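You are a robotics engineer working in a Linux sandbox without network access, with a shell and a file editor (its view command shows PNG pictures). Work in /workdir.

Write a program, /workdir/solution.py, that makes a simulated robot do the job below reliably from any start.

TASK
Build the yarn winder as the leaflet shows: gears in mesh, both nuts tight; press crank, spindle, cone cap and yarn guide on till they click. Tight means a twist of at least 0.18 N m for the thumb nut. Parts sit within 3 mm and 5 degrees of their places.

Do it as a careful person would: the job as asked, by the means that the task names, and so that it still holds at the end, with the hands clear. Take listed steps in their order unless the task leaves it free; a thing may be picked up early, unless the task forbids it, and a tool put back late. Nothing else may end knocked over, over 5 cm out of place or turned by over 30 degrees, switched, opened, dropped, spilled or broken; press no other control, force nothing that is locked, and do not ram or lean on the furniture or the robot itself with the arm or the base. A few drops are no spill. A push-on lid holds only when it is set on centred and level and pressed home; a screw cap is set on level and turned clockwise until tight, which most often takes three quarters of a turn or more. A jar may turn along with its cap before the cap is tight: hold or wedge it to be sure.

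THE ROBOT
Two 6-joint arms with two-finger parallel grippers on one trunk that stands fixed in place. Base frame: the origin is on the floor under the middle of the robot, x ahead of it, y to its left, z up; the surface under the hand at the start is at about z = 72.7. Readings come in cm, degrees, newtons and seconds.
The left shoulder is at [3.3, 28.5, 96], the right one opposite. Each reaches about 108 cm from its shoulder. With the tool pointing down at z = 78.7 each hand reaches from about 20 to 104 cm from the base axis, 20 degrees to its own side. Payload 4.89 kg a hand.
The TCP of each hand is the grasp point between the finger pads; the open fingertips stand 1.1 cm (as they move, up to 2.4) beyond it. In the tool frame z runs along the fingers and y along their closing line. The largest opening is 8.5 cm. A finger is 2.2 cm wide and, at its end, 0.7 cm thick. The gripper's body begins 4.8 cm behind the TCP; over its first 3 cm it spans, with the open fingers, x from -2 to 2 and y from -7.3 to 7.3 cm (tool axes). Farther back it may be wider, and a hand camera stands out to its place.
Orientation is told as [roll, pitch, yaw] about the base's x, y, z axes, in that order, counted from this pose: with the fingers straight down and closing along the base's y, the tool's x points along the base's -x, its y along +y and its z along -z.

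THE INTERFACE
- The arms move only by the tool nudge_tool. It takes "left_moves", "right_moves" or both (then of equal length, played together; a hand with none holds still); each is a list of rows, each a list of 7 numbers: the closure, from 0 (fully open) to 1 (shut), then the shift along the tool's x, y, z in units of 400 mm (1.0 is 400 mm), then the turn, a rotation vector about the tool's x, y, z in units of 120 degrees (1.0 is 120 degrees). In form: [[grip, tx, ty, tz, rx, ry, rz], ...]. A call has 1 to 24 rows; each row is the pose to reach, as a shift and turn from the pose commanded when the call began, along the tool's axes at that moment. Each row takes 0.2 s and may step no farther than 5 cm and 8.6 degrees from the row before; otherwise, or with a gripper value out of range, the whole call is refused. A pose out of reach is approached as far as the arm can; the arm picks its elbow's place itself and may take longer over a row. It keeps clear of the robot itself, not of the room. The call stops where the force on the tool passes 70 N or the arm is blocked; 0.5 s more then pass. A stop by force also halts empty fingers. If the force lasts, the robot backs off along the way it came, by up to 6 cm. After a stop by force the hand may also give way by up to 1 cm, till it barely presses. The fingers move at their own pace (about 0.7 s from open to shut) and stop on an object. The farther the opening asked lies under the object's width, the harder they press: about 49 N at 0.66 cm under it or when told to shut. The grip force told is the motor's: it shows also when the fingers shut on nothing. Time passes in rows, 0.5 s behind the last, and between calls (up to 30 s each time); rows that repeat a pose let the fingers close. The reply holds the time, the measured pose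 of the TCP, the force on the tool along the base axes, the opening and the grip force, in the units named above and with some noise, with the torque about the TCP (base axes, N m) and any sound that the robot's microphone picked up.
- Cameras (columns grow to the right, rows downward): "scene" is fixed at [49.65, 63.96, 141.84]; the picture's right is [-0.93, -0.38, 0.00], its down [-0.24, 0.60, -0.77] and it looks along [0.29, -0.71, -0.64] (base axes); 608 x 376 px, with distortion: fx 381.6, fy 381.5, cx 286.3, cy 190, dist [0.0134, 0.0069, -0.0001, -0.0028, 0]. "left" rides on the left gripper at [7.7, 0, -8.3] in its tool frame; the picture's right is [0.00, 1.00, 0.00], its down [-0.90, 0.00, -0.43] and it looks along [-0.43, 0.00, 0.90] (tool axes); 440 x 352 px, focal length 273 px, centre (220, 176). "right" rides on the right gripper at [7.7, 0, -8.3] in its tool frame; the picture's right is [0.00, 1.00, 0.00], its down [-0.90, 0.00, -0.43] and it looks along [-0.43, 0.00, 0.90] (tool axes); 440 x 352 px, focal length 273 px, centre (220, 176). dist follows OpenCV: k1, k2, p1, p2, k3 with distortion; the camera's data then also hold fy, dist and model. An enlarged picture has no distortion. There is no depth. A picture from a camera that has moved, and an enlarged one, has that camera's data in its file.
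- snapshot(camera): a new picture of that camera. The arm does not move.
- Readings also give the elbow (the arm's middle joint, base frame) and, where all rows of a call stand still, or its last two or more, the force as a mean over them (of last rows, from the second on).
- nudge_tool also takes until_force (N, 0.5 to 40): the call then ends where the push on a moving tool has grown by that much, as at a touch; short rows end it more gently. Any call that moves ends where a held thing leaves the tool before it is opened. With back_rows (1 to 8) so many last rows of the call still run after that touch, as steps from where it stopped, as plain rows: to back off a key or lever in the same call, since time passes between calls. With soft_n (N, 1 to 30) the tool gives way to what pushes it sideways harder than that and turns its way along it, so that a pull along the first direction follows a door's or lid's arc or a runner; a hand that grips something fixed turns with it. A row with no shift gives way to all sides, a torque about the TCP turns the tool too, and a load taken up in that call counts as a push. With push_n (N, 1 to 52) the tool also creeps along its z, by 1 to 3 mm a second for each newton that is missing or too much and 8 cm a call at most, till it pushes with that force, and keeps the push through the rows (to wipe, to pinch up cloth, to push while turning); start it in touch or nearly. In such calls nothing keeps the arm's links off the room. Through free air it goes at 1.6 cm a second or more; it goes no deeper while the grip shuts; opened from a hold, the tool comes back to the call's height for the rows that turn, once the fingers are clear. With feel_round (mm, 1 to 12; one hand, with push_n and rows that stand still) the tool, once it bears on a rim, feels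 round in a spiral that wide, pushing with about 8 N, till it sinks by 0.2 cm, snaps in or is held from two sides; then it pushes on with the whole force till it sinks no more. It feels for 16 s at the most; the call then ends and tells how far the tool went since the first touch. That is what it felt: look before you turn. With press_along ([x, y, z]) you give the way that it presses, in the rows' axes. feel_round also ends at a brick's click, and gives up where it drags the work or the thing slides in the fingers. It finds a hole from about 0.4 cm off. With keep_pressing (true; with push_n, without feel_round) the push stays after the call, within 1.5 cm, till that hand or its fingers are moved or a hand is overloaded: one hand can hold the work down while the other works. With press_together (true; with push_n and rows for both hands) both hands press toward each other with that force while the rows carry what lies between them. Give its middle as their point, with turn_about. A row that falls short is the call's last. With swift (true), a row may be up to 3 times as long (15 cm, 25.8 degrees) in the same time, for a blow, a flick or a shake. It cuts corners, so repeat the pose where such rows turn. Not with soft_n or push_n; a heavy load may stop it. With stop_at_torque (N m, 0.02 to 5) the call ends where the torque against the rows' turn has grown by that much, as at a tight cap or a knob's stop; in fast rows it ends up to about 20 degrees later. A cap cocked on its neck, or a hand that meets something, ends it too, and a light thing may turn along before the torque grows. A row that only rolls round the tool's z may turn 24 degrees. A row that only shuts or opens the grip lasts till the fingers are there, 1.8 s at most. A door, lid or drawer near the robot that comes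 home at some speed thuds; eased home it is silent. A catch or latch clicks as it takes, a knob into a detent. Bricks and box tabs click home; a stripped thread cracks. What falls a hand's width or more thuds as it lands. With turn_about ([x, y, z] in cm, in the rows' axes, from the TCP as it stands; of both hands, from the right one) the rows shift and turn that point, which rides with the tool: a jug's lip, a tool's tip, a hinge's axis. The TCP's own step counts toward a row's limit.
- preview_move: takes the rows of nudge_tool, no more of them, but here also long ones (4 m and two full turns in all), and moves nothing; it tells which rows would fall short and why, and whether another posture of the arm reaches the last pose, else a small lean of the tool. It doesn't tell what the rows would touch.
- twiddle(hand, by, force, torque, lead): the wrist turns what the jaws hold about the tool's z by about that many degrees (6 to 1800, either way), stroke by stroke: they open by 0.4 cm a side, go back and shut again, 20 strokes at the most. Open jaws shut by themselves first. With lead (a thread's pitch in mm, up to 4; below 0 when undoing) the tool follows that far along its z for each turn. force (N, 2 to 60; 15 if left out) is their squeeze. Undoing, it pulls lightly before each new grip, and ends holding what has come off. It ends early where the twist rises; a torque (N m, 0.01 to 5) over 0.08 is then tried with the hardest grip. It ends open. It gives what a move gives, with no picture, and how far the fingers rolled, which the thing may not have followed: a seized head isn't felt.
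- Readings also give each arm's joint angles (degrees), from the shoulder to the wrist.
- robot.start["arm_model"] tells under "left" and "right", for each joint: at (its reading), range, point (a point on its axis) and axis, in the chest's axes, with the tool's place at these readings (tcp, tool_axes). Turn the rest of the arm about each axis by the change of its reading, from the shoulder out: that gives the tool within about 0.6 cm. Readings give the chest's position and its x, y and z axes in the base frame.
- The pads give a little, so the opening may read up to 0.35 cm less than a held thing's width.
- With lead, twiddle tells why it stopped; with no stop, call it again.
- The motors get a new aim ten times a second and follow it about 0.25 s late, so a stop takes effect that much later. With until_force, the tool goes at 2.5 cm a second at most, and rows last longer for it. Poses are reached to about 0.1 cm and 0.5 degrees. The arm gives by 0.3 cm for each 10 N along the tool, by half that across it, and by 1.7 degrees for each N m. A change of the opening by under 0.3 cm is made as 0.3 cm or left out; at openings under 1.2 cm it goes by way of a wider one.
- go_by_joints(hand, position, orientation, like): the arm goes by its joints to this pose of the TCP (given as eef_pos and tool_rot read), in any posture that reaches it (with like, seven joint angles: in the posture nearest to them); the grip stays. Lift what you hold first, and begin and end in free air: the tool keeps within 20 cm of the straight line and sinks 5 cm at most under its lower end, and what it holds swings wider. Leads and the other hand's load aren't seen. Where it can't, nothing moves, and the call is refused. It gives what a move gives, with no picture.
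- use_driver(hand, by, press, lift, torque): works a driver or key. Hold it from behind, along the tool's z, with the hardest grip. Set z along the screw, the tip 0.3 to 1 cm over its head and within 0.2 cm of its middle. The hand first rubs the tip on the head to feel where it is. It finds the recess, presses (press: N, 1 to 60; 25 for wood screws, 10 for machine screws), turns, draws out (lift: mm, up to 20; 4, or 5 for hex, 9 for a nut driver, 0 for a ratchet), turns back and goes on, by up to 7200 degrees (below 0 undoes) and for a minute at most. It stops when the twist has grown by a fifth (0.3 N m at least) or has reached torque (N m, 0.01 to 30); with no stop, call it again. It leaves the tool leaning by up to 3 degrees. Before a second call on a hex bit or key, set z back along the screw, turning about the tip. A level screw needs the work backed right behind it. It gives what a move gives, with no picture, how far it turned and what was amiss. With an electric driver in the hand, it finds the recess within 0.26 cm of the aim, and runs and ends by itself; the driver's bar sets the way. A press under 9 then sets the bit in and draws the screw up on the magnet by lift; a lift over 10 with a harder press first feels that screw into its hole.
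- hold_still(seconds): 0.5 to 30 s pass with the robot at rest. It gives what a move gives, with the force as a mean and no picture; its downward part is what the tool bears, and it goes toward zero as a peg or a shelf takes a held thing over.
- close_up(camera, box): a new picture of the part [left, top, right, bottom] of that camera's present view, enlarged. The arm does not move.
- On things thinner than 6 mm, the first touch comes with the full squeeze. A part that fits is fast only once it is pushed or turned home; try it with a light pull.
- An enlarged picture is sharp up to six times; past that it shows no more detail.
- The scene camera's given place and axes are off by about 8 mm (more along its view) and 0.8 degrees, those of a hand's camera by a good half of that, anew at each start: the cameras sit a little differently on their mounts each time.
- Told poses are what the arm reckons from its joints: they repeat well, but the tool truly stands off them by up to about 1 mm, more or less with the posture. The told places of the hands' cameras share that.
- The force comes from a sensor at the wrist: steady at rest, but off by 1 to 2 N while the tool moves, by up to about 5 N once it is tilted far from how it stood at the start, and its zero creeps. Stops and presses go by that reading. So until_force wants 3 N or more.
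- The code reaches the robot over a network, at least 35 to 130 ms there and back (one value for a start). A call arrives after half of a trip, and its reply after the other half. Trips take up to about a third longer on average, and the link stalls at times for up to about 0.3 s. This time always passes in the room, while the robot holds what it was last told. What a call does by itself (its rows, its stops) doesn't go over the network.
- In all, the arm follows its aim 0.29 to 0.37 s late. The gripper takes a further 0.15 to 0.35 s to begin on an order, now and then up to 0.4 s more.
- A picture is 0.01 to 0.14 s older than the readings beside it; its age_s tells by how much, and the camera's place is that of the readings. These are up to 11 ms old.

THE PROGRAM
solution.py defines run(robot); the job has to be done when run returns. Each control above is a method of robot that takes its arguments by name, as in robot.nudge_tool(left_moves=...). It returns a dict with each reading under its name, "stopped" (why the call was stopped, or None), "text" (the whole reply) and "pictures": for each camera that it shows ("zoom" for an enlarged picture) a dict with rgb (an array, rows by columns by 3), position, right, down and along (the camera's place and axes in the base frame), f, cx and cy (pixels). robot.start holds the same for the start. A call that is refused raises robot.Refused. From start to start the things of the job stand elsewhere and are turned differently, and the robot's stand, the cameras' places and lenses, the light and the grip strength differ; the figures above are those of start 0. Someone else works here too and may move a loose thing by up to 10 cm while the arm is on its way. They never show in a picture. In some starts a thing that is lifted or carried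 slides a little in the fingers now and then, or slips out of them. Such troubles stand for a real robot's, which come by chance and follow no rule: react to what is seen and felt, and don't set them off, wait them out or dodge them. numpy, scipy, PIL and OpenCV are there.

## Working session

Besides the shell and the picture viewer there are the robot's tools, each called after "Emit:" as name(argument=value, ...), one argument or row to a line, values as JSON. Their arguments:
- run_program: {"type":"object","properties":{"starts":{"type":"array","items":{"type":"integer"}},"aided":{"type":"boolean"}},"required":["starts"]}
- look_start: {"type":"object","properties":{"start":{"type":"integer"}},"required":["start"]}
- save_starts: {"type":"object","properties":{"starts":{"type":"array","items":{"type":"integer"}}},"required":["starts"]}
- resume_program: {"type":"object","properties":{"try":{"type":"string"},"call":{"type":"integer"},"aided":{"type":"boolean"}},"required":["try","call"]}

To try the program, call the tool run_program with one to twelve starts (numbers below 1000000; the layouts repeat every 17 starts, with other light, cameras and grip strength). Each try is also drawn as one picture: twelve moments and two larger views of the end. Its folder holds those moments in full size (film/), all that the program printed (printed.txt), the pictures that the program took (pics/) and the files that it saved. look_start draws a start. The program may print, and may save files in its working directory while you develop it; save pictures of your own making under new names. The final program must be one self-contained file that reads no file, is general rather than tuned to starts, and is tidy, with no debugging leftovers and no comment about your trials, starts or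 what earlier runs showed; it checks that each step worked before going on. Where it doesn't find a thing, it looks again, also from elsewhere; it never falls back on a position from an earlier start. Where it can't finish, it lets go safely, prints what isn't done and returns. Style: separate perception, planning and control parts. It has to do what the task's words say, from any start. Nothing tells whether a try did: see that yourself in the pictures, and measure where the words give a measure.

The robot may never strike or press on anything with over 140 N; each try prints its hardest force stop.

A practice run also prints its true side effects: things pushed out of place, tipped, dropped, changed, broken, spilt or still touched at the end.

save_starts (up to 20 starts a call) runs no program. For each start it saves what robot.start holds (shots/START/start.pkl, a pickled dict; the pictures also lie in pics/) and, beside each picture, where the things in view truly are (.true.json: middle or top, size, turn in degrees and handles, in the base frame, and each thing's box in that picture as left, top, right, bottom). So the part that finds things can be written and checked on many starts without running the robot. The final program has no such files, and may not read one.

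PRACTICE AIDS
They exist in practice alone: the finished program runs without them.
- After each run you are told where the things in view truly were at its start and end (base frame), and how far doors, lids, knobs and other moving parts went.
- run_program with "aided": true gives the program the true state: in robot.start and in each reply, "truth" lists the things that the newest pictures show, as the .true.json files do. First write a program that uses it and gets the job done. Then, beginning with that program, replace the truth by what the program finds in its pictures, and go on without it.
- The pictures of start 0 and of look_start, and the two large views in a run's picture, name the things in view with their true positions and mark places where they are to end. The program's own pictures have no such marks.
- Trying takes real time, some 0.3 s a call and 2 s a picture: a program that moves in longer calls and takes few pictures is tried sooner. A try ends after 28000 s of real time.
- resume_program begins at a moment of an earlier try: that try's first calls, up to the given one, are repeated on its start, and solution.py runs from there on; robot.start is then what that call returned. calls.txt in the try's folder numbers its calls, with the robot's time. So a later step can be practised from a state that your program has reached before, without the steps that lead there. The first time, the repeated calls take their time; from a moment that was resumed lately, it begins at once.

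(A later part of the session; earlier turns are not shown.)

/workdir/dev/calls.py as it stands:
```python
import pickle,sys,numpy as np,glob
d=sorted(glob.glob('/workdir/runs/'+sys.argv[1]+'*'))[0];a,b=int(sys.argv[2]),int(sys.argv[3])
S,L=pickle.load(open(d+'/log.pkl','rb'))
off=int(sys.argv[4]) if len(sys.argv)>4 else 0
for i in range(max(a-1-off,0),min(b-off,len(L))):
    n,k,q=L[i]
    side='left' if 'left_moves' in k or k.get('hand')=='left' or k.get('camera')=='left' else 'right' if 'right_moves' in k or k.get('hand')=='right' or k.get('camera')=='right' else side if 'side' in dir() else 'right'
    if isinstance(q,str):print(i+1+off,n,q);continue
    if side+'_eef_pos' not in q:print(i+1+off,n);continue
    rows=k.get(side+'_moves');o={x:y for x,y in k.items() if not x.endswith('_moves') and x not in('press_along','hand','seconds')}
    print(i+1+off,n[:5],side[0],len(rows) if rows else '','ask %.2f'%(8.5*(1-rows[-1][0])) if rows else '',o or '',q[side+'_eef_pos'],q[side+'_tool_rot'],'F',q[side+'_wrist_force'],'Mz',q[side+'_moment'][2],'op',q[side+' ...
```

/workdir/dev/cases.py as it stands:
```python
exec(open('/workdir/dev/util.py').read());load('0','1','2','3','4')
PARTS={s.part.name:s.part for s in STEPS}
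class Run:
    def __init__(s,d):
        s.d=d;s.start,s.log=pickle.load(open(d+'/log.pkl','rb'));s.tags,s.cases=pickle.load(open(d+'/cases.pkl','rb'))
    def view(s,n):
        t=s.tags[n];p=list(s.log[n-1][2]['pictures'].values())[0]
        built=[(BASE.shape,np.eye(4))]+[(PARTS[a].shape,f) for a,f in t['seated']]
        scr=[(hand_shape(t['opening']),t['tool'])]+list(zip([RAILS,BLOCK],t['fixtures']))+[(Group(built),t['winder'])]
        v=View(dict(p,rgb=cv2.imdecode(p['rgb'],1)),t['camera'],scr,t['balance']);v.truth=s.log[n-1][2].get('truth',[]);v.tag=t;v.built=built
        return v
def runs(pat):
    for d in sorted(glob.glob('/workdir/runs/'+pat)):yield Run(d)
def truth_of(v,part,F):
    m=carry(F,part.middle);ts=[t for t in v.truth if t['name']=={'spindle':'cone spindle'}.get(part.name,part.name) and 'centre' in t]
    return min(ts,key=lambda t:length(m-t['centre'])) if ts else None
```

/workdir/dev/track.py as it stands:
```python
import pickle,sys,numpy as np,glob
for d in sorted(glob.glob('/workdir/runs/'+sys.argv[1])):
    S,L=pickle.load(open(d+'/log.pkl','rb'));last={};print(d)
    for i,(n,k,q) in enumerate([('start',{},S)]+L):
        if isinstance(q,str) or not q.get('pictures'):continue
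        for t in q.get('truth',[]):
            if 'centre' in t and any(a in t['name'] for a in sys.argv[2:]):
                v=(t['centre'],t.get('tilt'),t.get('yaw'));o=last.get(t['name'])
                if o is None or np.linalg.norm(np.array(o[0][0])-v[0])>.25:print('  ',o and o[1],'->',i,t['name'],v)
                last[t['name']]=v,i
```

Emit:
run_program(
  starts=[34,35,36,37,38,39,40,41,42,43],
  aided=true,
)

```text
start 34: the program ran to its end; ended at 687 s after 338 calls; force stops 0; side effects: none; picture: runs/018_start34/film.png
truly, at the start (base frame, cm): large gear middle [80.8, 21.3, 76.8], turned -136.0 degrees; idler gear middle [68.3, 32.0, 75.0], turned 164.0 degrees; small gear middle [60.8, 16.5, 76.8], turned 48.0 degrees; spacer sleeve middle [90.9, 25.4, 75.1], turned -48.0 degrees; spacer sleeve middle [91.1, 21.5, 75.1], turned 34.0 degrees; bridge plate middle [87.5, -7.6, 75.8], turned -94.0 degrees; yarn cone middle [86.1, -45.7, 77.6], turned -21.0 degrees; thumb nut middle [64.3, -13.8, 74.9], turned -32.0 degrees; thumb nut middle [61.4, -3.4, 74.9], turned 51.0 degrees; crank middle [69.4, 17.1, 75.5], turned -103.0 degrees; cone spindle middle [70.2, -29.8, 76.0], turned -137.0 degrees; cone cap middle [75.9, -42.0, 75.0], turned 144.0 degrees; yarn guide middle [84.6, -40.5, 81.3], turned -94.0 degrees; pate can middle [65.5, 40.6, 75.0], turned -94.0 degrees; winder base middle [76.0, -6.8, 77.5], turned -94.0 degrees; toy fish middle [75.7, 39.9, 74.6], turned -9.0 degrees
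truly, at the end (base frame, cm): large gear middle [80.8, 21.3, 76.8], turned -136.0 degrees; idler gear middle [68.3, 32.0, 75.0], turned 164.0 degrees; small gear middle [60.8, 16.5, 76.8], turned 48.0 degrees; spacer sleeve middle [75.5, -14.6, 77.4], turned -132.0 degrees; spacer sleeve middle [76.8, 4.6, 77.4], turned 26.0 degrees; bridge plate middle [76.1, -5.0, 78.7], turned -94.0 degrees; yarn cone middle [86.1, -45.7, 77.6], turned -21.0 degrees; thumb nut middle [64.3, -13.8, 74.9], turned -32.0 degrees; thumb nut middle [61.4, -3.4, 74.9], turned 51.0 degrees; crank middle [69.4, 17.1, 75.5], turned -103.0 degrees; cone spindle middle [69.5, -29.8, 76.1], turned 169.0 degrees; cone cap middle [75.9, -42.0, 75.0], turned 144.0 degrees; yarn guide middle [82.7, -19.0, 76.8], turned -93.0 degrees; catnip tin middle [66.1, 49.6, 75.3], turned -94.0 degrees; pate can middle [65.5, 40.6, 75.0], turned -94.0 degrees; small brown carton right bottom flap middle [70.3, 64.8, 73.9], turned to -0.0 degrees (shut 90.0, open 0.0)
truly, parts that move: small brown carton right bottom flap turns from 90 (shut) to 0 (open) degrees: -0 at the start, -0 to -0 on the way, -0 at the end
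227 Giving up the yarn guide would not go on
338 END real 1493 pics 131

start 35: the program ran to its end; ended at 504 s after 312 calls; force stops 0; side effects: none; picture: runs/018_start35/film.png
truly, at the start (base frame, cm): large gear middle [68.3, 41.0, 77.4], turned 7.0 degrees; idler gear middle [62.0, 9.4, 75.6], turned 50.0 degrees; small gear middle [60.2, 22.0, 77.4], turned -134.0 degrees; spacer sleeve middle [92.5, 44.8, 74.7], turned 99.0 degrees; spacer sleeve middle [66.0, 51.9, 74.9], turned 167.0 degrees; bridge plate middle [89.0, 12.3, 76.3], turned -84.0 degrees; yarn cone middle [82.5, -24.6, 78.1], turned 105.0 degrees; thumb nut middle [69.2, -12.1, 75.4], turned -11.0 degrees; thumb nut middle [59.8, -1.8, 75.4], turned -89.0 degrees; crank middle [79.8, 42.8, 76.0], turned -102.0 degrees; cone spindle middle [77.0, -7.8, 77.5], turned 111.0 degrees; cone cap middle [66.4, -20.4, 75.5], turned 84.0 degrees; yarn guide middle [92.0, -20.5, 81.9], turned -84.0 degrees; pate can middle [59.0, 55.9, 75.5], turned -84.0 degrees; winder base middle [77.6, 11.1, 78.0], turned -84.0 degrees; toy fish middle [69.1, 57.0, 75.1], turned 1.0 degrees
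truly, at the end (base frame, cm): large gear middle [68.3, 41.0, 77.4], turned 7.0 degrees; idler gear middle [62.0, 9.4, 75.6], turned 50.0 degrees; small gear middle [60.2, 22.0, 77.4], turned -134.0 degrees; bridge plate middle [77.5, 13.0, 79.2], turned -84.0 degrees; yarn cone middle [82.5, -24.6, 78.1], turned 105.0 degrees; thumb nut middle [69.2, -12.1, 75.4], turned -11.0 degrees; thumb nut middle [59.8, -1.8, 75.4], turned -89.0 degrees; crank middle [79.8, 42.8, 76.0], turned -102.0 degrees; cone spindle middle [76.6, -7.9, 77.5], turned -168.0 degrees; cone cap middle [66.4, -20.4, 75.5], turned 84.0 degrees; yarn guide middle [92.1, -3.1, 75.7], turned -154.0 degrees; pate can middle [59.0, 55.9, 75.5], turned -84.0 degrees; toy fish middle [69.1, 57.0, 75.1], turned 1.0 degrees
154 Giving up the yarn guide would not go on
312 END real 1196 pics 133

start 36: the program ran to its end; ended at 925 s after 520 calls; force stops 0; side effects: none; picture: runs/018_start36/film.png
truly, at the start (base frame, cm): large gear middle [67.5, -26.8, 77.4], turned 85.0 degrees; idler gear middle [85.3, -1.5, 75.6], turned 79.0 degrees; small gear middle [92.8, -11.3, 77.4], turned -148.0 degrees; spacer sleeve middle [64.9, -15.7, 75.6], turned 31.0 degrees; spacer sleeve middle [70.5, -2.8, 75.6], turned 177.0 degrees; bridge plate middle [92.6, -32.8, 76.3], turned -104.0 degrees; yarn cone middle [91.5, -69.9, 77.2], turned -47.0 degrees; thumb nut middle [69.0, -38.0, 75.4], turned -124.0 degrees; thumb nut middle [81.7, -55.6, 75.4], turned 89.0 degrees; crank middle [95.2, -3.9, 76.0], turned -25.0 degrees; cone spindle middle [74.1, -53.1, 76.6], turned -91.0 degrees; cone cap middle [58.6, -60.9, 75.5], turned 57.0 degrees; yarn guide middle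 [84.1, -64.7, 81.9], turned -104.0 degrees
truly, at the end (base frame, cm): large gear middle [70.6, -24.7, 77.4], turned 83.0 degrees; idler gear middle [86.6, 1.5, 75.6], turned 79.0 degrees; small gear middle [94.2, -8.9, 77.4], turned -137.0 degrees; spacer sleeve middle [86.7, -17.2, 77.9], turned 119.0 degrees; spacer sleeve middle [79.6, -37.6, 77.9], turned -141.0 degrees; bridge plate middle [101.0, -30.8, 74.8], turned -103.0 degrees; yarn cone middle [94.7, -71.4, 77.2], turned -56.0 degrees; thumb nut middle [69.6, -36.1, 75.4], turned -57.0 degrees; thumb nut middle [91.9, -55.9, 75.4], turned -114.0 degrees; crank middle [96.4, -1.3, 76.0], turned -26.0 degrees; cone spindle middle [69.0, -39.7, 76.6], turned -54.0 degrees; cone cap middle [87.6, -78.2, 74.6], turned 3.0 degrees; yarn guide middle [64.7, -81.7, 74.7], turned 45.0 degrees
300 Giving up the yarn guide is nowhere in sight
519 Giving up the bridge plate would not go on
520 END real 2400 pics 271

start 37: the program ran to its end; ended at 550 s after 376 calls; force stops 0; side effects: none; picture: runs/018_start37/film.png
truly, at the start (base frame, cm): large gear middle [57.5, 42.5, 77.0], turned 179.0 degrees; idler gear middle [76.8, 63.1, 75.2], turned -163.0 degrees; small gear middle [88.9, 45.5, 77.0], turned -132.0 degrees; spacer sleeve middle [67.2, 52.8, 75.3], turned 47.0 degrees; spacer sleeve middle [78.0, 48.1, 75.3], turned -29.0 degrees; bridge plate middle [90.1, 25.3, 76.0], turned -80.0 degrees; yarn cone middle [70.3, -12.0, 77.8], turned 130.0 degrees; thumb nut middle [69.5, 14.3, 75.1], turned 31.0 degrees; thumb nut middle [61.1, 12.4, 75.1], turned -108.0 degrees; crank middle [69.1, 61.2, 75.3], turned -63.0 degrees; cone spindle middle [78.2, 0.8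, 76.2], turned 118.0 degrees; yarn guide middle [95.7, -7.2, 81.5], turned -80.0 degrees; pate can middle [56.7, 66.4, 75.2], turned -80.0 degrees; toy fish middle [66.7, 68.3, 74.8], turned 5.0 degrees; catnip tin middle [55.1, 75.3, 75.5], turned -80.0 degrees; winder base middle [78.8, 23.2, 77.7], turned -80.0 degrees
truly, at the end (base frame, cm): large gear middle [57.5, 42.5, 77.0], turned 179.0 degrees; idler gear middle [76.8, 63.1, 75.2], turned -163.0 degrees; small gear middle [88.9, 45.5, 77.0], turned -132.0 degrees; bridge plate middle [78.5, 25.0, 78.9], turned -79.0 degrees; yarn cone middle [70.3, -12.0, 77.8], turned 130.0 degrees; thumb nut middle [69.5, 14.3, 75.1], turned 31.0 degrees; thumb nut middle [61.1, 12.4, 75.1], turned -108.0 degrees; crank middle [69.1, 61.2, 75.3], turned -63.0 degrees; cone spindle middle [77.9, 0.7, 76.3], turned 141.0 degrees; cone cap middle [82.6, -20.7, 74.3], turned 53.0 degrees; yarn guide middle [93.1, 6.5, 75.3], turned -121.0 degrees; pate can middle [56.7, 66.4, 75.2], turned -80.0 degrees; toy fish middle [66.7, 68.3, 74.8], turned 5.0 degrees; treat box middle [65.2, 77.1, 75.3], turned -77.0 degrees
206 Giving up the yarn guide would not go on
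375 Giving up the bridge plate is nowhere in sight
376 END real 1347 pics 212

start 38: the program ran to its end; ended at 368 s after 223 calls; force stops 0; side effects: none; picture: runs/018_start38/film.png
truly, at the start (base frame, cm): large gear middle [76.2, 17.6, 76.6], turned 10.0 degrees; idler gear middle [97.2, 28.9, 74.8], turned -4.0 degrees; small gear middle [84.0, 36.2, 75.9], turned -14.0 degrees; spacer sleeve middle [94.8, 6.1, 74.9], turned -118.0 degrees; spacer sleeve middle [69.3, 8.7, 74.9], turned 121.0 degrees; bridge plate middle [92.6, -8.5, 75.6], turned -97.0 degrees; yarn cone middle [72.9, -48.3, 76.9], turned -26.0 degrees; thumb nut middle [70.1, -25.9, 74.7], turned -160.0 degrees; thumb nut middle [63.5, -2.5, 74.7], turned 129.0 degrees; crank middle [66.6, 23.6, 75.3], turned -128.0 degrees; cone spindle middle [77.6, -27.8, 79.1], turned -97.0 degrees; cone cap middle [59.1, -44.2, 74.8], turned -63.0 degrees; yarn guide middle [88.1, -41.2, 81.1], turned -97.0 degrees; pate can middle [73.1, 40.8, 74.8], turned -97.0 degrees; winder base middle [81.2, -7.1, 77.3], turned -97.0 degrees; green project board middle [79.7, -6.9, 74.3], turned -97.0 degrees
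truly, at the end (base frame, cm): large gear middle [76.2, 17.6, 76.6], turned 10.0 degrees; idler gear middle [97.2, 28.9, 74.8], turned -4.0 degrees; small gear middle [84.0, 36.2, 75.9], turned -14.0 degrees; spacer sleeve middle [82.5, 4.3, 77.2], turned -138.0 degrees; bridge plate middle [81.5, -5.2, 78.5], turned -97.0 degrees; yarn cone middle [72.9, -48.3, 76.9], turned -26.0 degrees; thumb nut middle [70.1, -25.9, 74.7], turned -160.0 degrees; thumb nut middle [63.5, -2.5, 74.7], turned 129.0 degrees; crank middle [66.6, 23.6, 75.3], turned -128.0 degrees; cone spindle middle [77.6, -27.8, 79.1], turned -97.0 degrees; cone cap middle [59.1, -44.2, 74.8], turned -63.0 degrees; yarn guide middle [81.1, -29.3, 74.9], turned -2.0 degrees; pate can middle [73.1, 40.8, 74.8], turned -97.0 degrees
122 Giving up the yarn guide would not go on
223 END real 1031 pics 94

start 39: the program ran to its end; ended at 438 s after 245 calls; force stops 0; side effects: none; picture: runs/018_start39/film.png
truly, at the start (base frame, cm): large gear middle [66.5, -1.1, 75.9], turned -118.0 degrees; idler gear middle [67.4, 15.9, 74.1], turned -34.0 degrees; small gear middle [81.2, 16.0, 75.9], turned 179.0 degrees; spacer sleeve middle [69.7, 8.0, 74.1], turned -94.0 degrees; spacer sleeve middle [96.2, 13.0, 74.1], turned 136.0 degrees; bridge plate middle [92.3, -1.5, 74.8], turned -92.0 degrees; yarn cone middle [81.5, -35.8, 76.6], turned 19.0 degrees; thumb nut middle [67.7, -14.6, 73.9], turned -107.0 degrees; thumb nut middle [92.6, -18.6, 73.9], turned 71.0 degrees; crank middle [91.5, 37.0, 74.4], turned -82.0 degrees; cone spindle middle [74.4, -23.6, 75.1], turned -113.0 degrees; cone cap middle [66.8, -38.2, 74.0], turned -124.0 degrees; yarn guide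 middle [90.8, -34.5, 80.4], turned -92.0 degrees; pate can middle [68.4, 45.8, 74.0], turned -92.0 degrees; toy fish middle [78.6, 45.4, 73.6], turned -7.0 degrees; catnip tin middle [68.7, 54.8, 74.3], turned -92.0 degrees
truly, at the end (base frame, cm): large gear middle [66.5, -1.1, 75.9], turned -118.0 degrees; idler gear middle [67.4, 15.9, 74.1], turned -34.0 degrees; small gear middle [81.2, 16.0, 75.9], turned 179.0 degrees; spacer sleeve middle [81.1, 10.4, 76.4], turned -125.0 degrees; spacer sleeve middle [80.5, -9.0, 76.4], turned 90.0 degrees; bridge plate middle [80.9, 0.6, 77.7], turned -92.0 degrees; yarn cone middle [81.5, -35.8, 76.6], turned 19.0 degrees; thumb nut middle [67.7, -14.6, 73.9], turned -107.0 degrees; thumb nut middle [92.6, -18.6, 73.9], turned 71.0 degrees; crank middle [91.5, 37.0, 74.4], turned -82.0 degrees; cone spindle middle [74.6, -23.7, 75.1], turned -90.0 degrees; cone cap middle [66.8, -38.2, 74.0], turned -124.0 degrees; yarn guide middle [85.0, -22.5, 74.2], turned -152.0 degrees; catnip tin middle [68.7, 54.8, 74.3], turned -92.0 degrees; pate can middle [68.4, 45.8, 74.0], turned -92.0 degrees
127 Giving up the yarn guide would not go on
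245 END real 949 pics 93

start 40: the program ran to its end; ended at 464 s after 272 calls; force stops 0; side effects: none; picture: runs/018_start40/film.png
truly, at the start (base frame, cm): large gear middle [76.0, 14.6, 77.2], turned 155.0 degrees; idler gear middle [90.9, 19.8, 75.4], turned -176.0 degrees; small gear middle [92.5, 9.8, 77.2], turned -166.0 degrees; spacer sleeve middle [73.0, 34.7, 74.7], turned 170.0 degrees; spacer sleeve middle [67.3, 4.9, 75.4], turned 134.0 degrees; bridge plate middle [90.0, -10.1, 76.1], turned -100.0 degrees; yarn cone middle [66.5, -48.8, 77.5], turned -8.0 degrees; thumb nut middle [64.9, -19.4, 75.2], turned -80.0 degrees; thumb nut middle [85.0, -33.3, 75.2], turned 169.0 degrees; crank middle [102.8, 19.9, 75.5], turned 145.0 degrees; cone spindle middle [63.8, -12.6, 76.4], turned -156.0 degrees; cone cap middle [66.8, -39.4, 75.3], turned 87.0 degrees; yarn guide middle [83.7, -42.5, 81.7], turned -100.0 degrees; pate can middle [73.2, 40.1, 75.3], turned -100.0 degrees; toy fish middle [83.3, 38.3, 74.9], turned -15.0 degrees; winder base middle [78.7, -8.1, 77.8], turned -100.0 degrees
truly, at the end (base frame, cm): large gear middle [76.0, 14.6, 77.2], turned 155.0 degrees; idler gear middle [90.9, 19.8, 75.4], turned -176.0 degrees; small gear middle [92.5, 9.8, 77.2], turned -166.0 degrees; spacer sleeve middle [77.3, -15.8, 77.7], turned 59.0 degrees; spacer sleeve middle [80.6, 3.2, 77.7], turned 103.0 degrees; bridge plate middle [79.0, -6.3, 79.0], turned -100.0 degrees; yarn cone middle [66.5, -48.8, 77.5], turned -8.0 degrees; thumb nut middle [64.9, -19.4, 75.2], turned -80.0 degrees; thumb nut middle [85.0, -33.3, 75.2], turned 169.0 degrees; crank middle [102.8, 19.9, 75.5], turned 145.0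 degrees; cone spindle middle [63.8, -12.6, 76.4], turned -156.0 degrees; cone cap middle [66.8, -39.4, 75.3], turned 87.0 degrees; yarn guide middle [79.9, -29.4, 75.5], turned -165.0 degrees; catnip tin middle [74.8, 49.0, 75.6], turned -100.0 degrees; pate can middle [73.2, 40.1, 75.3], turned -100.0 degrees
165 Giving up the yarn guide would not go on
272 END real 1264 pics 131

start 41: the program ran to its end; ended at 567 s after 318 calls; force stops 0; side effects: none; picture: runs/018_start41/film.png
truly, at the start (base frame, cm): large gear middle [86.5, 29.5, 75.7], turned -156.0 degrees; idler gear middle [72.3, 22.4, 73.9], turned -180.0 degrees; small gear middle [87.4, 12.2, 75.7], turned -42.0 degrees; spacer sleeve middle [63.3, -7.4, 73.9], turned -105.0 degrees; spacer sleeve middle [70.1, 14.8, 73.9], turned 156.0 degrees; bridge plate middle [83.2, -3.8, 74.6], turned -93.0 degrees; yarn cone middle [59.6, -40.5, 76.4], turned 151.0 degrees; thumb nut middle [59.6, -23.4, 73.7], turned 25.0 degrees; thumb nut middle [52.5, -4.6, 73.7], turned 122.0 degrees; crank middle [58.2, 12.0, 74.4], turned 48.0 degrees; cone spindle middle [69.5, -24.1, 78.1], turned -93.0 degrees; cone cap middle [74.2, -42.4, 73.8], turned 146.0 degrees; yarn guide middle [80.9, -36.8, 80.2], turned -93.0 degrees; winder base middle [71.7, -3.2, 76.3], turned -93.0 degrees; green project board middle [70.2, -3.1, 73.4], turned -93.0 degrees; pate can middle [60.3, 44.0, 73.8], turned -93.0 degrees
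truly, at the end (base frame, cm): large gear middle [86.5, 29.5, 75.7], turned -156.0 degrees; idler gear middle [72.3, 22.4, 73.9], turned -180.0 degrees; small gear middle [87.4, 12.2, 75.7], turned -42.0 degrees; spacer sleeve middle [72.4, 8.3, 76.2], turned 146.0 degrees; bridge plate middle [71.9, -1.4, 77.5], turned -93.0 degrees; yarn cone middle [59.6, -40.5, 76.4], turned 151.0 degrees; thumb nut middle [59.6, -23.4, 73.7], turned 25.0 degrees; thumb nut middle [52.5, -4.6, 73.7], turned 122.0 degrees; crank middle [58.2, 12.0, 74.4], turned 48.0 degrees; cone spindle middle [69.5, -24.1, 78.1], turned -93.0 degrees; cone cap middle [74.2, -42.4, 73.8], turned 146.0 degrees; yarn guide middle [71.1, -15.0, 80.9], turned -92.0 degrees; treat box middle [71.1, 52.4, 73.9], turned -90.0 degrees; toy fish middle [70.5, 43.4, 73.4], turned -8.0 degrees
truly, parts that move: small brown carton right bottom flap turns from 90 (shut) to 0 (open) degrees: -0 at the start, -0 to -0 on the way, -0 at the end
318 END real 1100 pics 112

start 42: the program ran to its end; ended at 393 s after 208 calls; force stops 0; side effects: none; picture: runs/018_start42/film.png
truly, at the start (base frame, cm): large gear middle [65.3, 26.7, 76.3], turned 61.0 degrees; idler gear middle [59.1, 13.3, 74.5], turned 32.0 degrees; small gear middle [83.6, 22.3, 76.3], turned 158.0 degrees; spacer sleeve middle [56.9, 3.0, 74.6], turned 83.0 degrees; spacer sleeve middle [74.4, 15.9, 74.6], turned -163.0 degrees; bridge plate middle [87.1, -9.1, 75.3], turned -93.0 degrees; yarn cone middle [58.1, -46.7, 77.1], turned -136.0 degrees; thumb nut middle [65.4, -22.4, 74.4], turned 76.0 degrees; thumb nut middle [90.5, -37.1, 74.4], turned -55.0 degrees; crank middle [91.9, 19.0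, 75.0], turned 89.0 degrees; cone spindle middle [74.1, -27.2, 75.5], turned 164.0 degrees; cone cap middle [55.7, -41.0, 74.5], turned 86.0 degrees; yarn guide middle [85.0, -42.0, 80.8], turned -93.0 degrees; pate can middle [64.0, 38.6, 74.5], turned -93.0 degrees; toy fish middle [74.2, 38.1, 74.1], turned -8.0 degrees; catnip tin middle [64.4, 47.6, 74.8], turned -93.0 degrees
truly, at the end (base frame, cm): large gear middle [65.3, 26.7, 76.3], turned 61.0 degrees; idler gear middle [59.1, 13.3, 74.5], turned 32.0 degrees; small gear middle [83.6, 22.3, 76.3], turned 158.0 degrees; spacer sleeve middle [75.2, -16.4, 76.9], turned 117.0 degrees; spacer sleeve middle [76.1, 3.0, 76.9], turned 168.0 degrees; bridge plate middle [75.7, -6.7, 78.2], turned -93.0 degrees; yarn cone middle [58.1, -46.7, 77.1], turned -136.0 degrees; thumb nut middle [65.4, -22.4, 74.4], turned 76.0 degrees; thumb nut middle [90.5, -37.1, 74.4], turned -55.0 degrees; crank middle [91.9, 19.0, 75.0], turned 89.0 degrees; cone spindle middle [74.0, -27.4, 75.5], turned -169.0 degrees; cone cap middle [55.7, -41.0, 74.5], turned 86.0 degrees; yarn guide middle [78.9, -25.2, 75.6], turned -126.0 degrees; catnip tin middle [64.4, 47.6, 74.8], turned -93.0 degrees; pate can middle [64.0, 38.6, 74.5], turned -93.0 degrees; small brown carton back bottom flap middle [68.0, 65.9, 74.1], turned to 0.0 degrees (shut 90.0, open 0.0)
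truly, parts that move: small brown carton back bottom flap turns from 90 (shut) to 0 (open) degrees: 0 at the start, 0 to 0 on the way, 0 at the end
132 Giving up the yarn guide would not go on
208 END real 1136 pics 90

start 43: the program ran to its end; ended at 488 s after 295 calls; force stops 0; side effects: none; picture: runs/018_start43/film.png
truly, at the start (base frame, cm): large gear middle [81.1, 16.7, 77.4], turned -27.0 degrees; idler gear middle [78.1, 30.1, 75.6], turned 156.0 degrees; small gear middle [68.5, 3.8, 77.4], turned 1.0 degrees; spacer sleeve middle [71.4, 9.3, 75.7], turned 56.0 degrees; spacer sleeve middle [86.2, 32.3, 75.7], turned 72.0 degrees; bridge plate middle [97.8, -5.2, 76.4], turned -94.0 degrees; yarn cone middle [71.1, -42.2, 78.2], turned -170.0 degrees; thumb nut middle [71.6, -21.4, 75.5], turned 64.0 degrees; thumb nut middle [75.7, -7.7, 75.5], turned -109.0 degrees; crank middle [99.3, 17.6, 76.1], turned -180.0 degrees; cone spindle middle [83.0, -22.8, 76.6], turned -8.0 degrees; cone cap middle [68.6, -34.1, 75.6], turned 35.0 degrees; yarn guide middle [94.8, -38.1, 81.9], turned -94.0 degrees
truly, at the end (base frame, cm): large gear middle [81.1, 16.7, 77.4], turned -27.0 degrees; idler gear middle [78.1, 30.1, 75.6], turned 156.0 degrees; small gear middle [68.5, 3.8, 77.4], turned 1.0 degrees; spacer sleeve middle [87.3, 7.1, 78.0], turned 55.0 degrees; spacer sleeve middle [85.7, -12.1, 78.0], turned 14.0 degrees; bridge plate middle [86.6, -2.4, 79.3], turned -95.0 degrees; yarn cone middle [71.1, -42.2, 78.2], turned -170.0 degrees; thumb nut middle [71.6, -21.4, 75.5], turned 64.0 degrees; thumb nut middle [75.7, -7.7, 75.5], turned -109.0 degrees; crank middle [99.3, 17.6, 76.1], turned -179.0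 degrees; cone spindle middle [82.9, -23.4, 76.6], turned -40.0 degrees; cone cap middle [68.6, -34.1, 75.6], turned 35.0 degrees; yarn guide middle [81.9, -19.2, 76.8], turned 123.0 degrees; catnip tin middle [76.8, 52.1, 75.9], turned -94.0 degrees; pate can middle [76.1, 43.1, 75.6], turned -94.0 degrees
194 Giving up the yarn guide would not go on
295 END real 1177 pics 133
```

```bash
cd /workdir && for s in 34 35 37 38 39 40 42 43; do echo "== $s"; sed -n '/STEP yarn guide/,/STEP spacer/p' runs/018_start$s/dbg.txt | grep -v "grip\|surveyed\|holder\|left the f\|STEP\|examine.* 0\.[0-3]" | tail -n +3| cut -c1-135 | uniq -f2 | tail -7; done
```

```text
== 34
 404  213       ~ nudge_tool None  [[-0.29, 0.26, -0.52]]
 405  214   threaded True [-0.32  0.26  0.54] [-0.4  0.7  0.9]
 410  218   seat yarn guide 0.17 at [11.86 -0.01  1.47] tilt 0.5 | err [-7.59  0.5   5.49] truetilt 106 dyaw 92.0
 410  218 Trying again, as the yarn guide is not seen on its place.
 427  227   note yarn guide 0.71 at [11.57  1.16  4.63] tilt 107.3 | err [-0.06  0.04  0.  ] truetilt 106 dyaw -3.4 
 427  227 Trying again, as no grasp brings the yarn guide to its place.
 427  227 Giving up the yarn guide would not go on
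== 35
 181  154   note yarn guide 0.71 at [22.65 13.86  0.19] tilt 87.7 | err [ 0.35 -0.14 -0.59] truetilt 89 dyaw -11.0 
 181  154 Trying again, as no grasp brings the yarn guide to its place.
 181  154 Giving up the yarn guide would not go on
== 37
 325  206   note yarn guide 0.71 at [23.83 16.36  0.44] tilt 91.4 | err [ 0.36 -0.35 -0.58] truetilt 90 dyaw 3.4 
 325  206 Trying again, as no grasp brings the yarn guide to its place.
 325  206 Giving up the yarn guide would not go on
== 38
 151  122   note yarn guide 0.68 at [15.42  2.21  0.67] tilt 87.8 | err [-0.13  0.07 -0.01] truetilt 90 dyaw 175.7 
 151  122 Trying again, as no grasp brings the yarn guide to its place.
 151  122 Giving up the yarn guide would not go on
== 39
 154  113   note yarn guide 0.78 at [27.1   8.35  0.65] tilt 85.9 | err [-0.   -0.25  0.05] truetilt 90 dyaw 7.3 
 154  113   plan yarn guide right lean 14 w 1.8+1.2 stage [ 16. -11.   1.] tilt 89
 169  120   examine yarn guide 0.71 at [27.17  8.25  0.91] tilt 88.6 | err [-0.02 -0.25 -0.01] truetilt 90 dyaw 171.3
 169  120   plan yarn guide right lean 29 w 1.8+1.2 seat
 180  127 Trying again, as no grasp brings the yarn guide to its place.
 180  127 Giving up the yarn guide would not go on
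== 40
 220  165   note yarn guide 0.77 at [26.9   8.2   0.19] tilt 87.7 | err [ 0.21 -0.23 -0.54] truetilt 90 dyaw 21.1 
 220  165 Trying again, as no grasp brings the yarn guide to its place.
 220  165 Giving up the yarn guide would not go on
== 42
 169  111   note yarn guide 0.71 at [32.93 11.04  0.42] tilt 0.0 | err [-0.13 -0.07 -0.15] truetilt 0 dyaw -1.7 
 169  111   plan yarn guide right lean 14 w 1.8+1.2 seat
 193  121   DROP yarn guide [18.4   3.46  8.4 ]
 214  132   note yarn guide 0.72 at [22.71  7.16 -0.08] tilt 79.2 | err [ 0.3  -0.35 -0.88] truetilt 79 dyaw 154.3 
 214  132 Trying again, as no grasp brings the yarn guide to its place.
 214  132 Giving up the yarn guide would not go on
== 43
 196  165   note yarn guide 0.75 at [22.44  5.38 -0.11] tilt 80.1 | err [ 0.25 -0.08 -0.94] truetilt 79 dyaw 61.8 
 196  165   plan yarn guide right lean 5 w 1.8+1.2 stage [-10.  -9.   1.] tilt 89
 214  172   plan yarn guide right lean 34 w 1.8+1.2 seat
 241  183   DROP yarn guide [21.02  4.72  9.51]
 260  194   note yarn guide 0.77 at [18.83  2.03  0.78] tilt 75.3 | err [0.08 0.02 0.47] truetilt 78 dyaw -42.3 
 260  194 Trying again, as no grasp brings the yarn guide to its place.
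 260  194 Giving up the yarn guide would not go on
```

View /workdir/runs/018_start36/film.png

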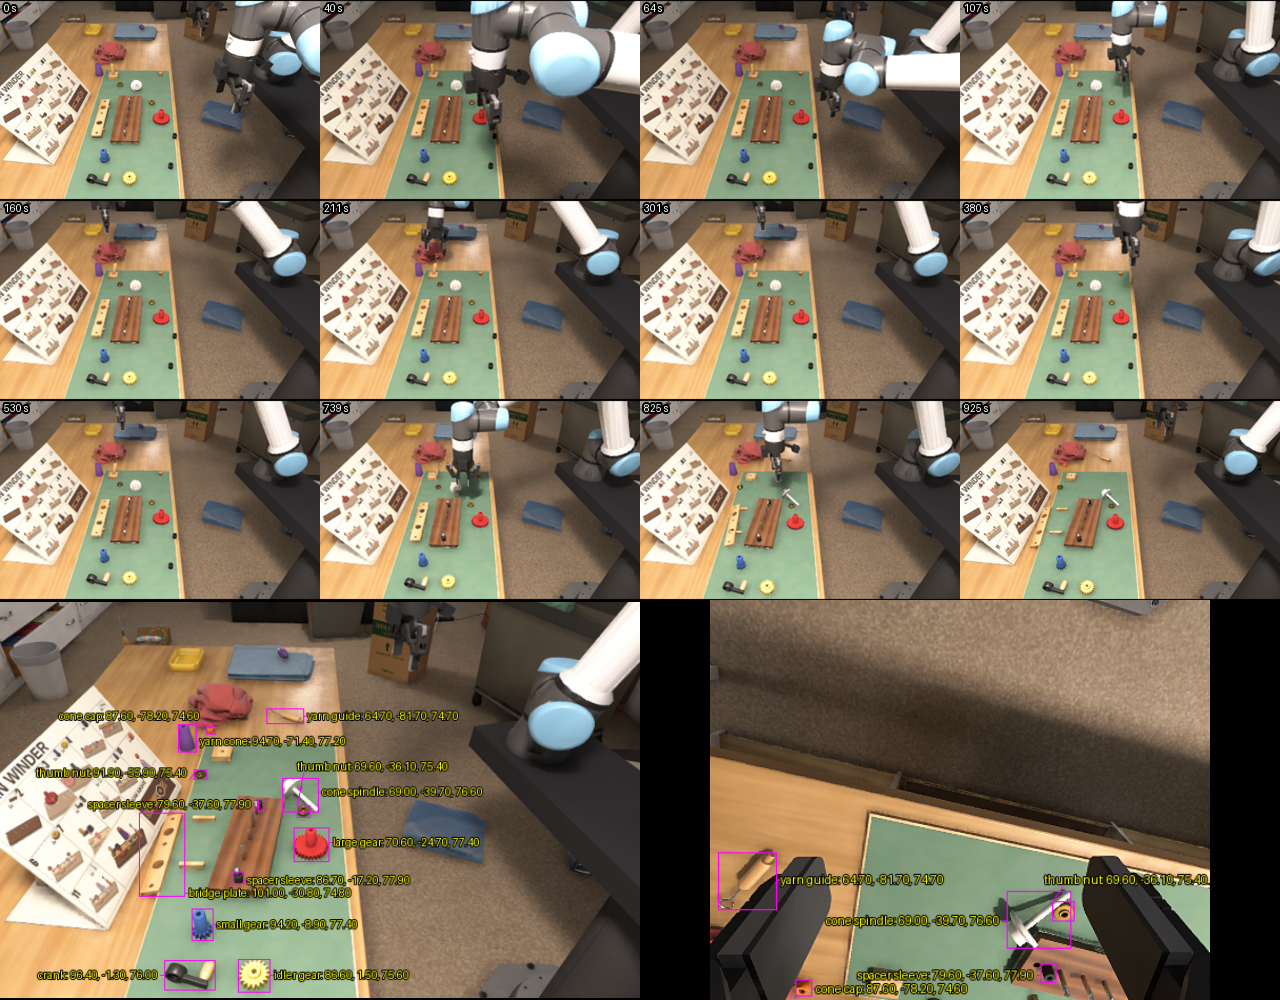

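```bash
cd /workdir && python dev/track.py 018_start36 guide cap large base | head -30; grep -v "surveyed\|examine.* 0\.[0-3]" runs/018_start36/dbg.txt | sed -n '/STEP yarn guide/,$p' | cut -c1-140 | uniq -f2 | head -70
```

```text
/workdir/runs/018_start36
   None -> 0 large gear ([67.5, -26.8, 77.4], 0, 85.0)
   None -> 0 cone cap ([58.6, -60.9, 75.5], 0, 57.0)
   None -> 0 yarn guide ([84.1, -64.7, 81.9], 0, -104.0)
   None -> 4 winder base ([81.4, -30.0, 78.0], 0, -104.0)
   101 -> 110 yarn guide ([82.6, -64.6, 81.9], 14, 119.0)
   327 -> 333 yarn guide ([82.4, -64.3, 81.9], 0, -133.0)
   333 -> 334 yarn guide ([82.8, -64.2, 82.0], 4, -147.0)
   334 -> 341 large gear ([68.1, -26.0, 77.4], 0, 85.0)
   334 -> 341 cone cap ([59.7, -59.8, 75.5], 0, 58.0)
   334 -> 341 yarn guide ([82.7, -63.4, 82.2], 3, -115.0)
   334 -> 341 winder base ([82.0, -28.9, 78.0], 0, -104.0)
   341 -> 345 large gear ([68.3, -25.6, 77.4], 0, 85.0)
   341 -> 345 cone cap ([60.1, -59.4, 75.5], 0, 58.0)
   341 -> 345 yarn guide ([81.4, -68.1, 76.9], 90, -11.0)
   341 -> 345 winder base ([82.2, -28.4, 78.0], 0, -104.0)
   413 -> 420 large gear ([70.6, -24.7, 77.4], 0, 83.0)
   413 -> 420 cone cap ([87.6, -78.2, 74.6], 180, 3.0)
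   413 -> 420 yarn guide ([64.7, -81.7, 74.7], 90, 45.0)
   413 -> 420 winder base ([82.9, -28.1, 78.0], 0, -109.0)
 113   94 STEP yarn guide
 113   94   plan yarn guide right lean 14 w 1.8+1.2 seat
 140  103   grip 1.81 25.9 [ 0.06 -0.   -0.02]
 141  104   DROP yarn guide [33.02 11.    6.4 ]
 143  105 Trying again, as the yarn guide has left the fingers.
 152  110   holder yarn guide 0.46 at [33.05 11.2   0.15] tilt 13.2 | err [ 0.16 -0.46 -0.56] truetilt 14 dyaw -29.4
 152  110   note yarn guide 0.66 at [33.05 11.2   0.15] tilt 13.2 | err [ 0.16 -0.46 -0.56] truetilt 14 dyaw -29.4 
 152  110   plan yarn guide right lean 18 w 1.8+1.2 seat
 168  117   plan yarn guide right lean 13 w 1.8+1.2 seat
 180  124   plan yarn guide right lean 11 w 1.8+1.2 seat
 192  131   plan yarn guide right lean 16 w 1.8+1.2 seat
 204  138 Trying again, as the yarn guide is not where it was seen.
 215  142   holder yarn guide 0.55 at [33.02 11.13  0.65] tilt 13.0 | err [ 0.11 -0.09 -0.05] truetilt 14 dyaw -165.4
 215  142   note yarn guide 0.66 at [33.02 11.13  0.65] tilt 13.0 | err [ 0.11 -0.09 -0.05] truetilt 14 dyaw -165.4 
 215  142   plan yarn guide right lean 18 w 1.8+1.2 seat
 229  149 Trying again, as the yarn guide is not where it was seen.
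 239  153   holder yarn guide 0.44 at [32.81 11.08  0.61] tilt 13.7 | err [ 0.09 -0.38 -0.11] truetilt 14 dyaw -160.5
 239  153   note yarn guide 0.66 at [32.81 11.08  0.61] tilt 13.7 | err [ 0.09 -0.38 -0.11] truetilt 14 dyaw -160.5 
 239  153   plan yarn guide right lean 13 w 1.8+1.2 seat
 255  160 Trying again, as the yarn guide is not where it was seen.
 266  164   holder yarn guide 0.39 at [32.99 11.17  0.19] tilt 13.5 | err [ 0.13 -0.48 -0.52] truetilt 14 dyaw -161.1
 595  300 Giving up the yarn guide is nowhere in sight
 595  300 STEP spacer sleeve
 595  300   plan spacer sleeve right lean 0 w 1.8+1.2 seat
 616  309   grip 1.81 26.1 [-0.01 -0.04 -0.03]
 622  313   held spacer sleeve  0.81 [-0.02  0.   -0.06] [0.12 0.13 0.02]  err [0.11 0.01 0.05] truetilt 0
 622  314   aim [ 0.04  0.02 -0.01] 0.71 236
 629  316   threaded True [ 0.01 -0.01 -0.01] [-0.4  0.3  0.7]
 634  320   seat spacer sleeve 0.80 at [-11.46   0.03   2.44] tilt 0.2 | err [-0.   -0.02  0.13] truetilt 0
 634  320 STEP spacer sleeve
 634  320   plan spacer sleeve right lean 7 w 1.8+1.2 seat
 650  329   grip 1.81 25.9 [ 0.03 -0.02  0.01]
 658  333   held spacer sleeve  0.86 [-0.01 -0.   -0.05] [ 0.05  0.11 -0.1 ]  err [0.05 0.02 0.04] truetilt 0
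 658  334   aim [-0.03 -0.12 -0.  ] 0.81 248
 666  337   threaded True [0.02 0.04 0.04] [-0.9  1.1 -1.2]
 671  341   seat spacer sleeve 0.23 at [ 7.79 -0.05  2.27] tilt 0.3 | err [-0.58 -1.2  -0.04] truetilt 0
 671  341 Trying again, as the spacer sleeve is not seen on its place.
 719  399   note spacer sleeve 0.67 at [5.84 0.28 4.04] tilt 171.9 | err [ 0.05 -0.11 -0.06] truetilt 0 
 719  399   plan spacer sleeve right lean 8 w 1.8+1.2 seat
 733  406   plan spacer sleeve right lean 0 w 1.8+1.2 seat
 750  415   grip 1.76 25.8 [-0.01  0.02 -0.05]
 753  417       ~ nudge_tool None thud, thud, thud []
 755  420   held spacer sleeve SLID 0.92 [-0.22  0.   -0.74] [0.07 1.96 0.09]  err [ 0.06 -0.04  0.04] truetilt 1
 755  420 Trying again, as the spacer sleeve can't be put there as it is held.
 826  480   note spacer sleeve 0.55 at [7.72 0.06 2.44] tilt 0.0 | err [ 0.05 -0.06  0.13] truetilt 0 
 826  480 STEP bridge plate
 826  480   plan bridge plate right lean 0 w 4.0+1.2 seat
 842  487 Trying again, as the bridge plate is not where it was seen.
 849  491   holder bridge plate 0.10 at [-0.71 11.66  1.12] tilt 0.0 | err [-3.24 -2.95  0.11] truetilt 20 dyaw -4.0
 852  497   note bridge plate 0.81 at [-4.35 13.91  1.16] tilt 18.8 | err [-0.03  0.    0.13] truetilt 20 dyaw 0.5 
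 852  497   plan bridge plate right lean 14 w 4.0+1.2 seat
 874  507   grip 4.05 25.8 [0.02 0.01 0.04]
 876  508   DROP bridge plate [-3.92 12.62  9.7 ]
 878  509 Trying again, as the bridge plate has left the fingers.
 886  514   holder bridge plate 0.04 at [ 0.47 11.57  1.3 ] tilt 0.0 | err [-8.41 -2.67  1.59] truetilt 165 dyaw -0.9
 889  519   note bridge plate 0.80 at [-4.21 18.94 -0.19] tilt 14.9 | err [-0.02  0.02  0.08] truetilt 165 dyaw 0.3 
 889  519 Trying again, as no grasp brings the bridge plate to its place.
 889  519 Giving up the bridge plate would not go on
 924  520 END real 2400 pics 271
```

```bash
cd /workdir && sed -n '/STEP yarn guide/,/STEP spacer/p' runs/018_start34/dbg.txt | grep -v "surveyed\|holder\|left the f\|STEP" | cut -c1-150 | uniq -f2 | tail -22; echo; sed -n '/STEP bridge/,$p' runs/018_start37/dbg.txt | grep -v "surveyed" | cut -c1-150 | uniq -f2 | head -30;  python dev/calls.py 018_start36 414 419 | cut -c1-200
```

```text
 221  146   examine yarn guide 0.52 at [20.52  0.73  0.61] tilt 76.4 | err [ 0.25 -0.11  0.03] truetilt 77 dyaw 0.4
 221  146   note yarn guide 0.52 at [20.52  0.73  0.61] tilt 76.4 | err [ 0.25 -0.11  0.03] truetilt 77 dyaw 0.4 
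 242  155   examine yarn guide 0.51 at [20.49  0.71  0.69] tilt 80.2 | err [ 0.34  0.1  -0.32] truetilt 77 dyaw -1.1
 242  155   note yarn guide 0.51 at [20.49  0.71  0.69] tilt 80.2 | err [ 0.34  0.1  -0.32] truetilt 77 dyaw -1.1 DROPPED
 265  164   examine yarn guide 0.36 at [16.23  0.4  -1.68] tilt 37.8 | err [-0.44 -0.53  1.43] truetilt 77 dyaw -166.9
 274  167   examine yarn guide 0.35 at [35.12 -1.02  7.73] tilt 148.9 | err [  4.18 -20.4   -0.13] truetilt 77 dyaw 158.3
 283  170   examine yarn guide 0.32 at [ -0.7  -20.22  -0.3 ] tilt 97.6 | err [-16.59  10.49  -3.33] truetilt 77 dyaw -39.2
 312  180   examine yarn guide 0.31 at [-54.18   0.02  -0.28] tilt 90.4 | err [ 1.75 69.05 -2.48] truetilt 77 dyaw -124.3
 335  189   examine yarn guide 0.28 at [-56.75  -6.88   0.72] tilt 41.5 | err [-0.54 68.15  3.56] truetilt 77 dyaw 147.6
 335  189   plan yarn guide right lean 32 w 1.8+1.2 seat
 357  198   examine yarn guide 0.54 at [20.41  0.73  0.59] tilt 75.3 | err [ 0.19 -0.06  0.12] truetilt 77 dyaw 0.5
 369  200   grip 1.79 24.1 [-0.03  0.04  0.01]
 379  205   held yarn guide SLID 0.78 [-0.53  0.03  0.77] [-0.03  1.34  0.39]  err [ 0.02  0.11 -0.04] truetilt 3 dyaw 3.1
 382  208   held yarn guide  0.79 [-0.    0.    0.01] [-0.    0.02  0.06]  err [ 0.1   0.06 -0.07] truetilt 2 dyaw 3.1
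 382  209   aim [-0.06  0.02  0.01] 0.84 256
 404  213       ~ nudge_tool None  [[-0.29, 0.26, -0.52]]
 405  214   threaded True [-0.32  0.26  0.54] [-0.4  0.7  0.9]
 410  218   seat yarn guide 0.17 at [11.86 -0.01  1.47] tilt 0.5 | err [-7.59  0.5   5.49] truetilt 106 dyaw 92.0
 410  218 Trying again, as the yarn guide is not seen on its place.
 427  227   note yarn guide 0.71 at [11.57  1.16  4.63] tilt 107.3 | err [-0.06  0.04  0.  ] truetilt 106 dyaw -3.4 
 427  227 Trying again, as no grasp brings the yarn guide to its place.
 427  227 Giving up the yarn guide would not go on

 431  252 STEP bridge plate
 431  252   plan bridge plate left lean 0 w 4.0+1.2 seat
 445  259   examine bridge plate 0.73 at [-0.01 11.53  1.3 ] tilt 0.0 | err [0.01 0.03 0.1 ] truetilt 0 dyaw 0.4
 452  261   grip 4.0 40.7 [-0.02  0.02  0.04]
 458  265   held bridge plate  0.90 [-0. -0. -0.] [ 0.02  0.11 -0.04]  err [-0.06  0.05  0.08] truetilt 0 dyaw -0.5
 458  266   aim [ 0.01  0.03 -0.03] 0.88 111
 458  266   DROP bridge plate [-1.87 -0.02  8.46]
 460  267 Trying again, as the bridge plate has left the fingers.
 468  272   holder bridge plate 0.05 at [-1.16 11.05  0.46] tilt 0.0 | err [10.93  1.4  -3.68] truetilt 0 dyaw -0.3
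 538  364   examine bridge plate 0.24 at [ 4.01 -3.89  1.78] tilt 13.0 | err [-2.83 -6.49 -2.36] truetilt 0 dyaw -177.6
 543  375 Giving up the bridge plate is nowhere in sight
 549  376 END real 1347 pics 212
414 nudge r 20 ask 3.00 {'until_force': 6} [80.33, -35.81, 80.17] [0.0, 0.2, 76.0] F [0.9, -0.2, 0.3] Mz 0.02 op 3.0 0.1   
415 nudge r 1 ask 1.14  [80.33, -35.81, 80.17] [0.0, 0.2, 76.5] F [1.0, -0.1, 0.6] Mz 0.03 op 1.76 25.8   
416 nudge r 2 ask 1.14  [80.35, -35.73, 80.62] [0.1, 0.1, 76.6] F [0.6, 3.3, 0.9] Mz 0.03 op 1.72 24.6   
417 nudge r 5 ask 1.14  [80.32, -35.74, 83.17] [0.0, 0.1, 76.6] F [-0.2, 3.0, -0.6] Mz 0.01 op 1.72 24.9  thud, thud, thud 
418 nudge r 3 ask 1.14  [79.6, -37.73, 86.13] [-0.1, 0.3, 75.6] F [0.2, 0.3, 0.4] Mz 0.01 op 1.72 23.9   
419 hold_ r    [79.61, -37.72, 86.11] [-0.1, 0.3, 75.6] F [0.3, 0.3, 0.2] Mz 0.0 op 1.72 24.5   
```

```bash
cd /workdir && python dev/regress.py '018_*' guide
```

```text
018_start34 155 yarn guide near score 0.51 err 0.48 dtilt 3.2 dyaw -1 77 3.6s
018_start34 164 yarn guide near score 0.36 err 1.59 dtilt -39.2 dyaw -167 77 3.9s
018_start36 101 yarn guide near score 0.50 err 0.12 dtilt 0.0 dyaw -0 0 3.6s
018_start36 124 yarn guide near score 0.44 err 0.16 dtilt -1.0 dyaw -178 14 4.0s
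018_start36 131 yarn guide near score 0.45 err 0.75 dtilt 2.1 dyaw -3 14 3.5s
018_start36 138 yarn guide near score 0.33 err 4.12 dtilt 1.7 dyaw 175 14 3.6s
018_start36 149 yarn guide near score 0.32 err 0.67 dtilt -0.3 dyaw 180 14 3.7s
018_start36 160 yarn guide near score 0.26 err 1.75 dtilt -0.2 dyaw -19 14 3.1s
018_start36 286 yarn guide near score 0.24 err 4.58 dtilt 16.3 dyaw 45 14 2.5s
018_start37 135 yarn guide near score 0.55 err 0.16 dtilt 0.0 dyaw -180 0 0.8s
018_start39 120 yarn guide near score 0.71 err 0.25 dtilt -1.4 dyaw 171 90 2.6s
52 cases
```

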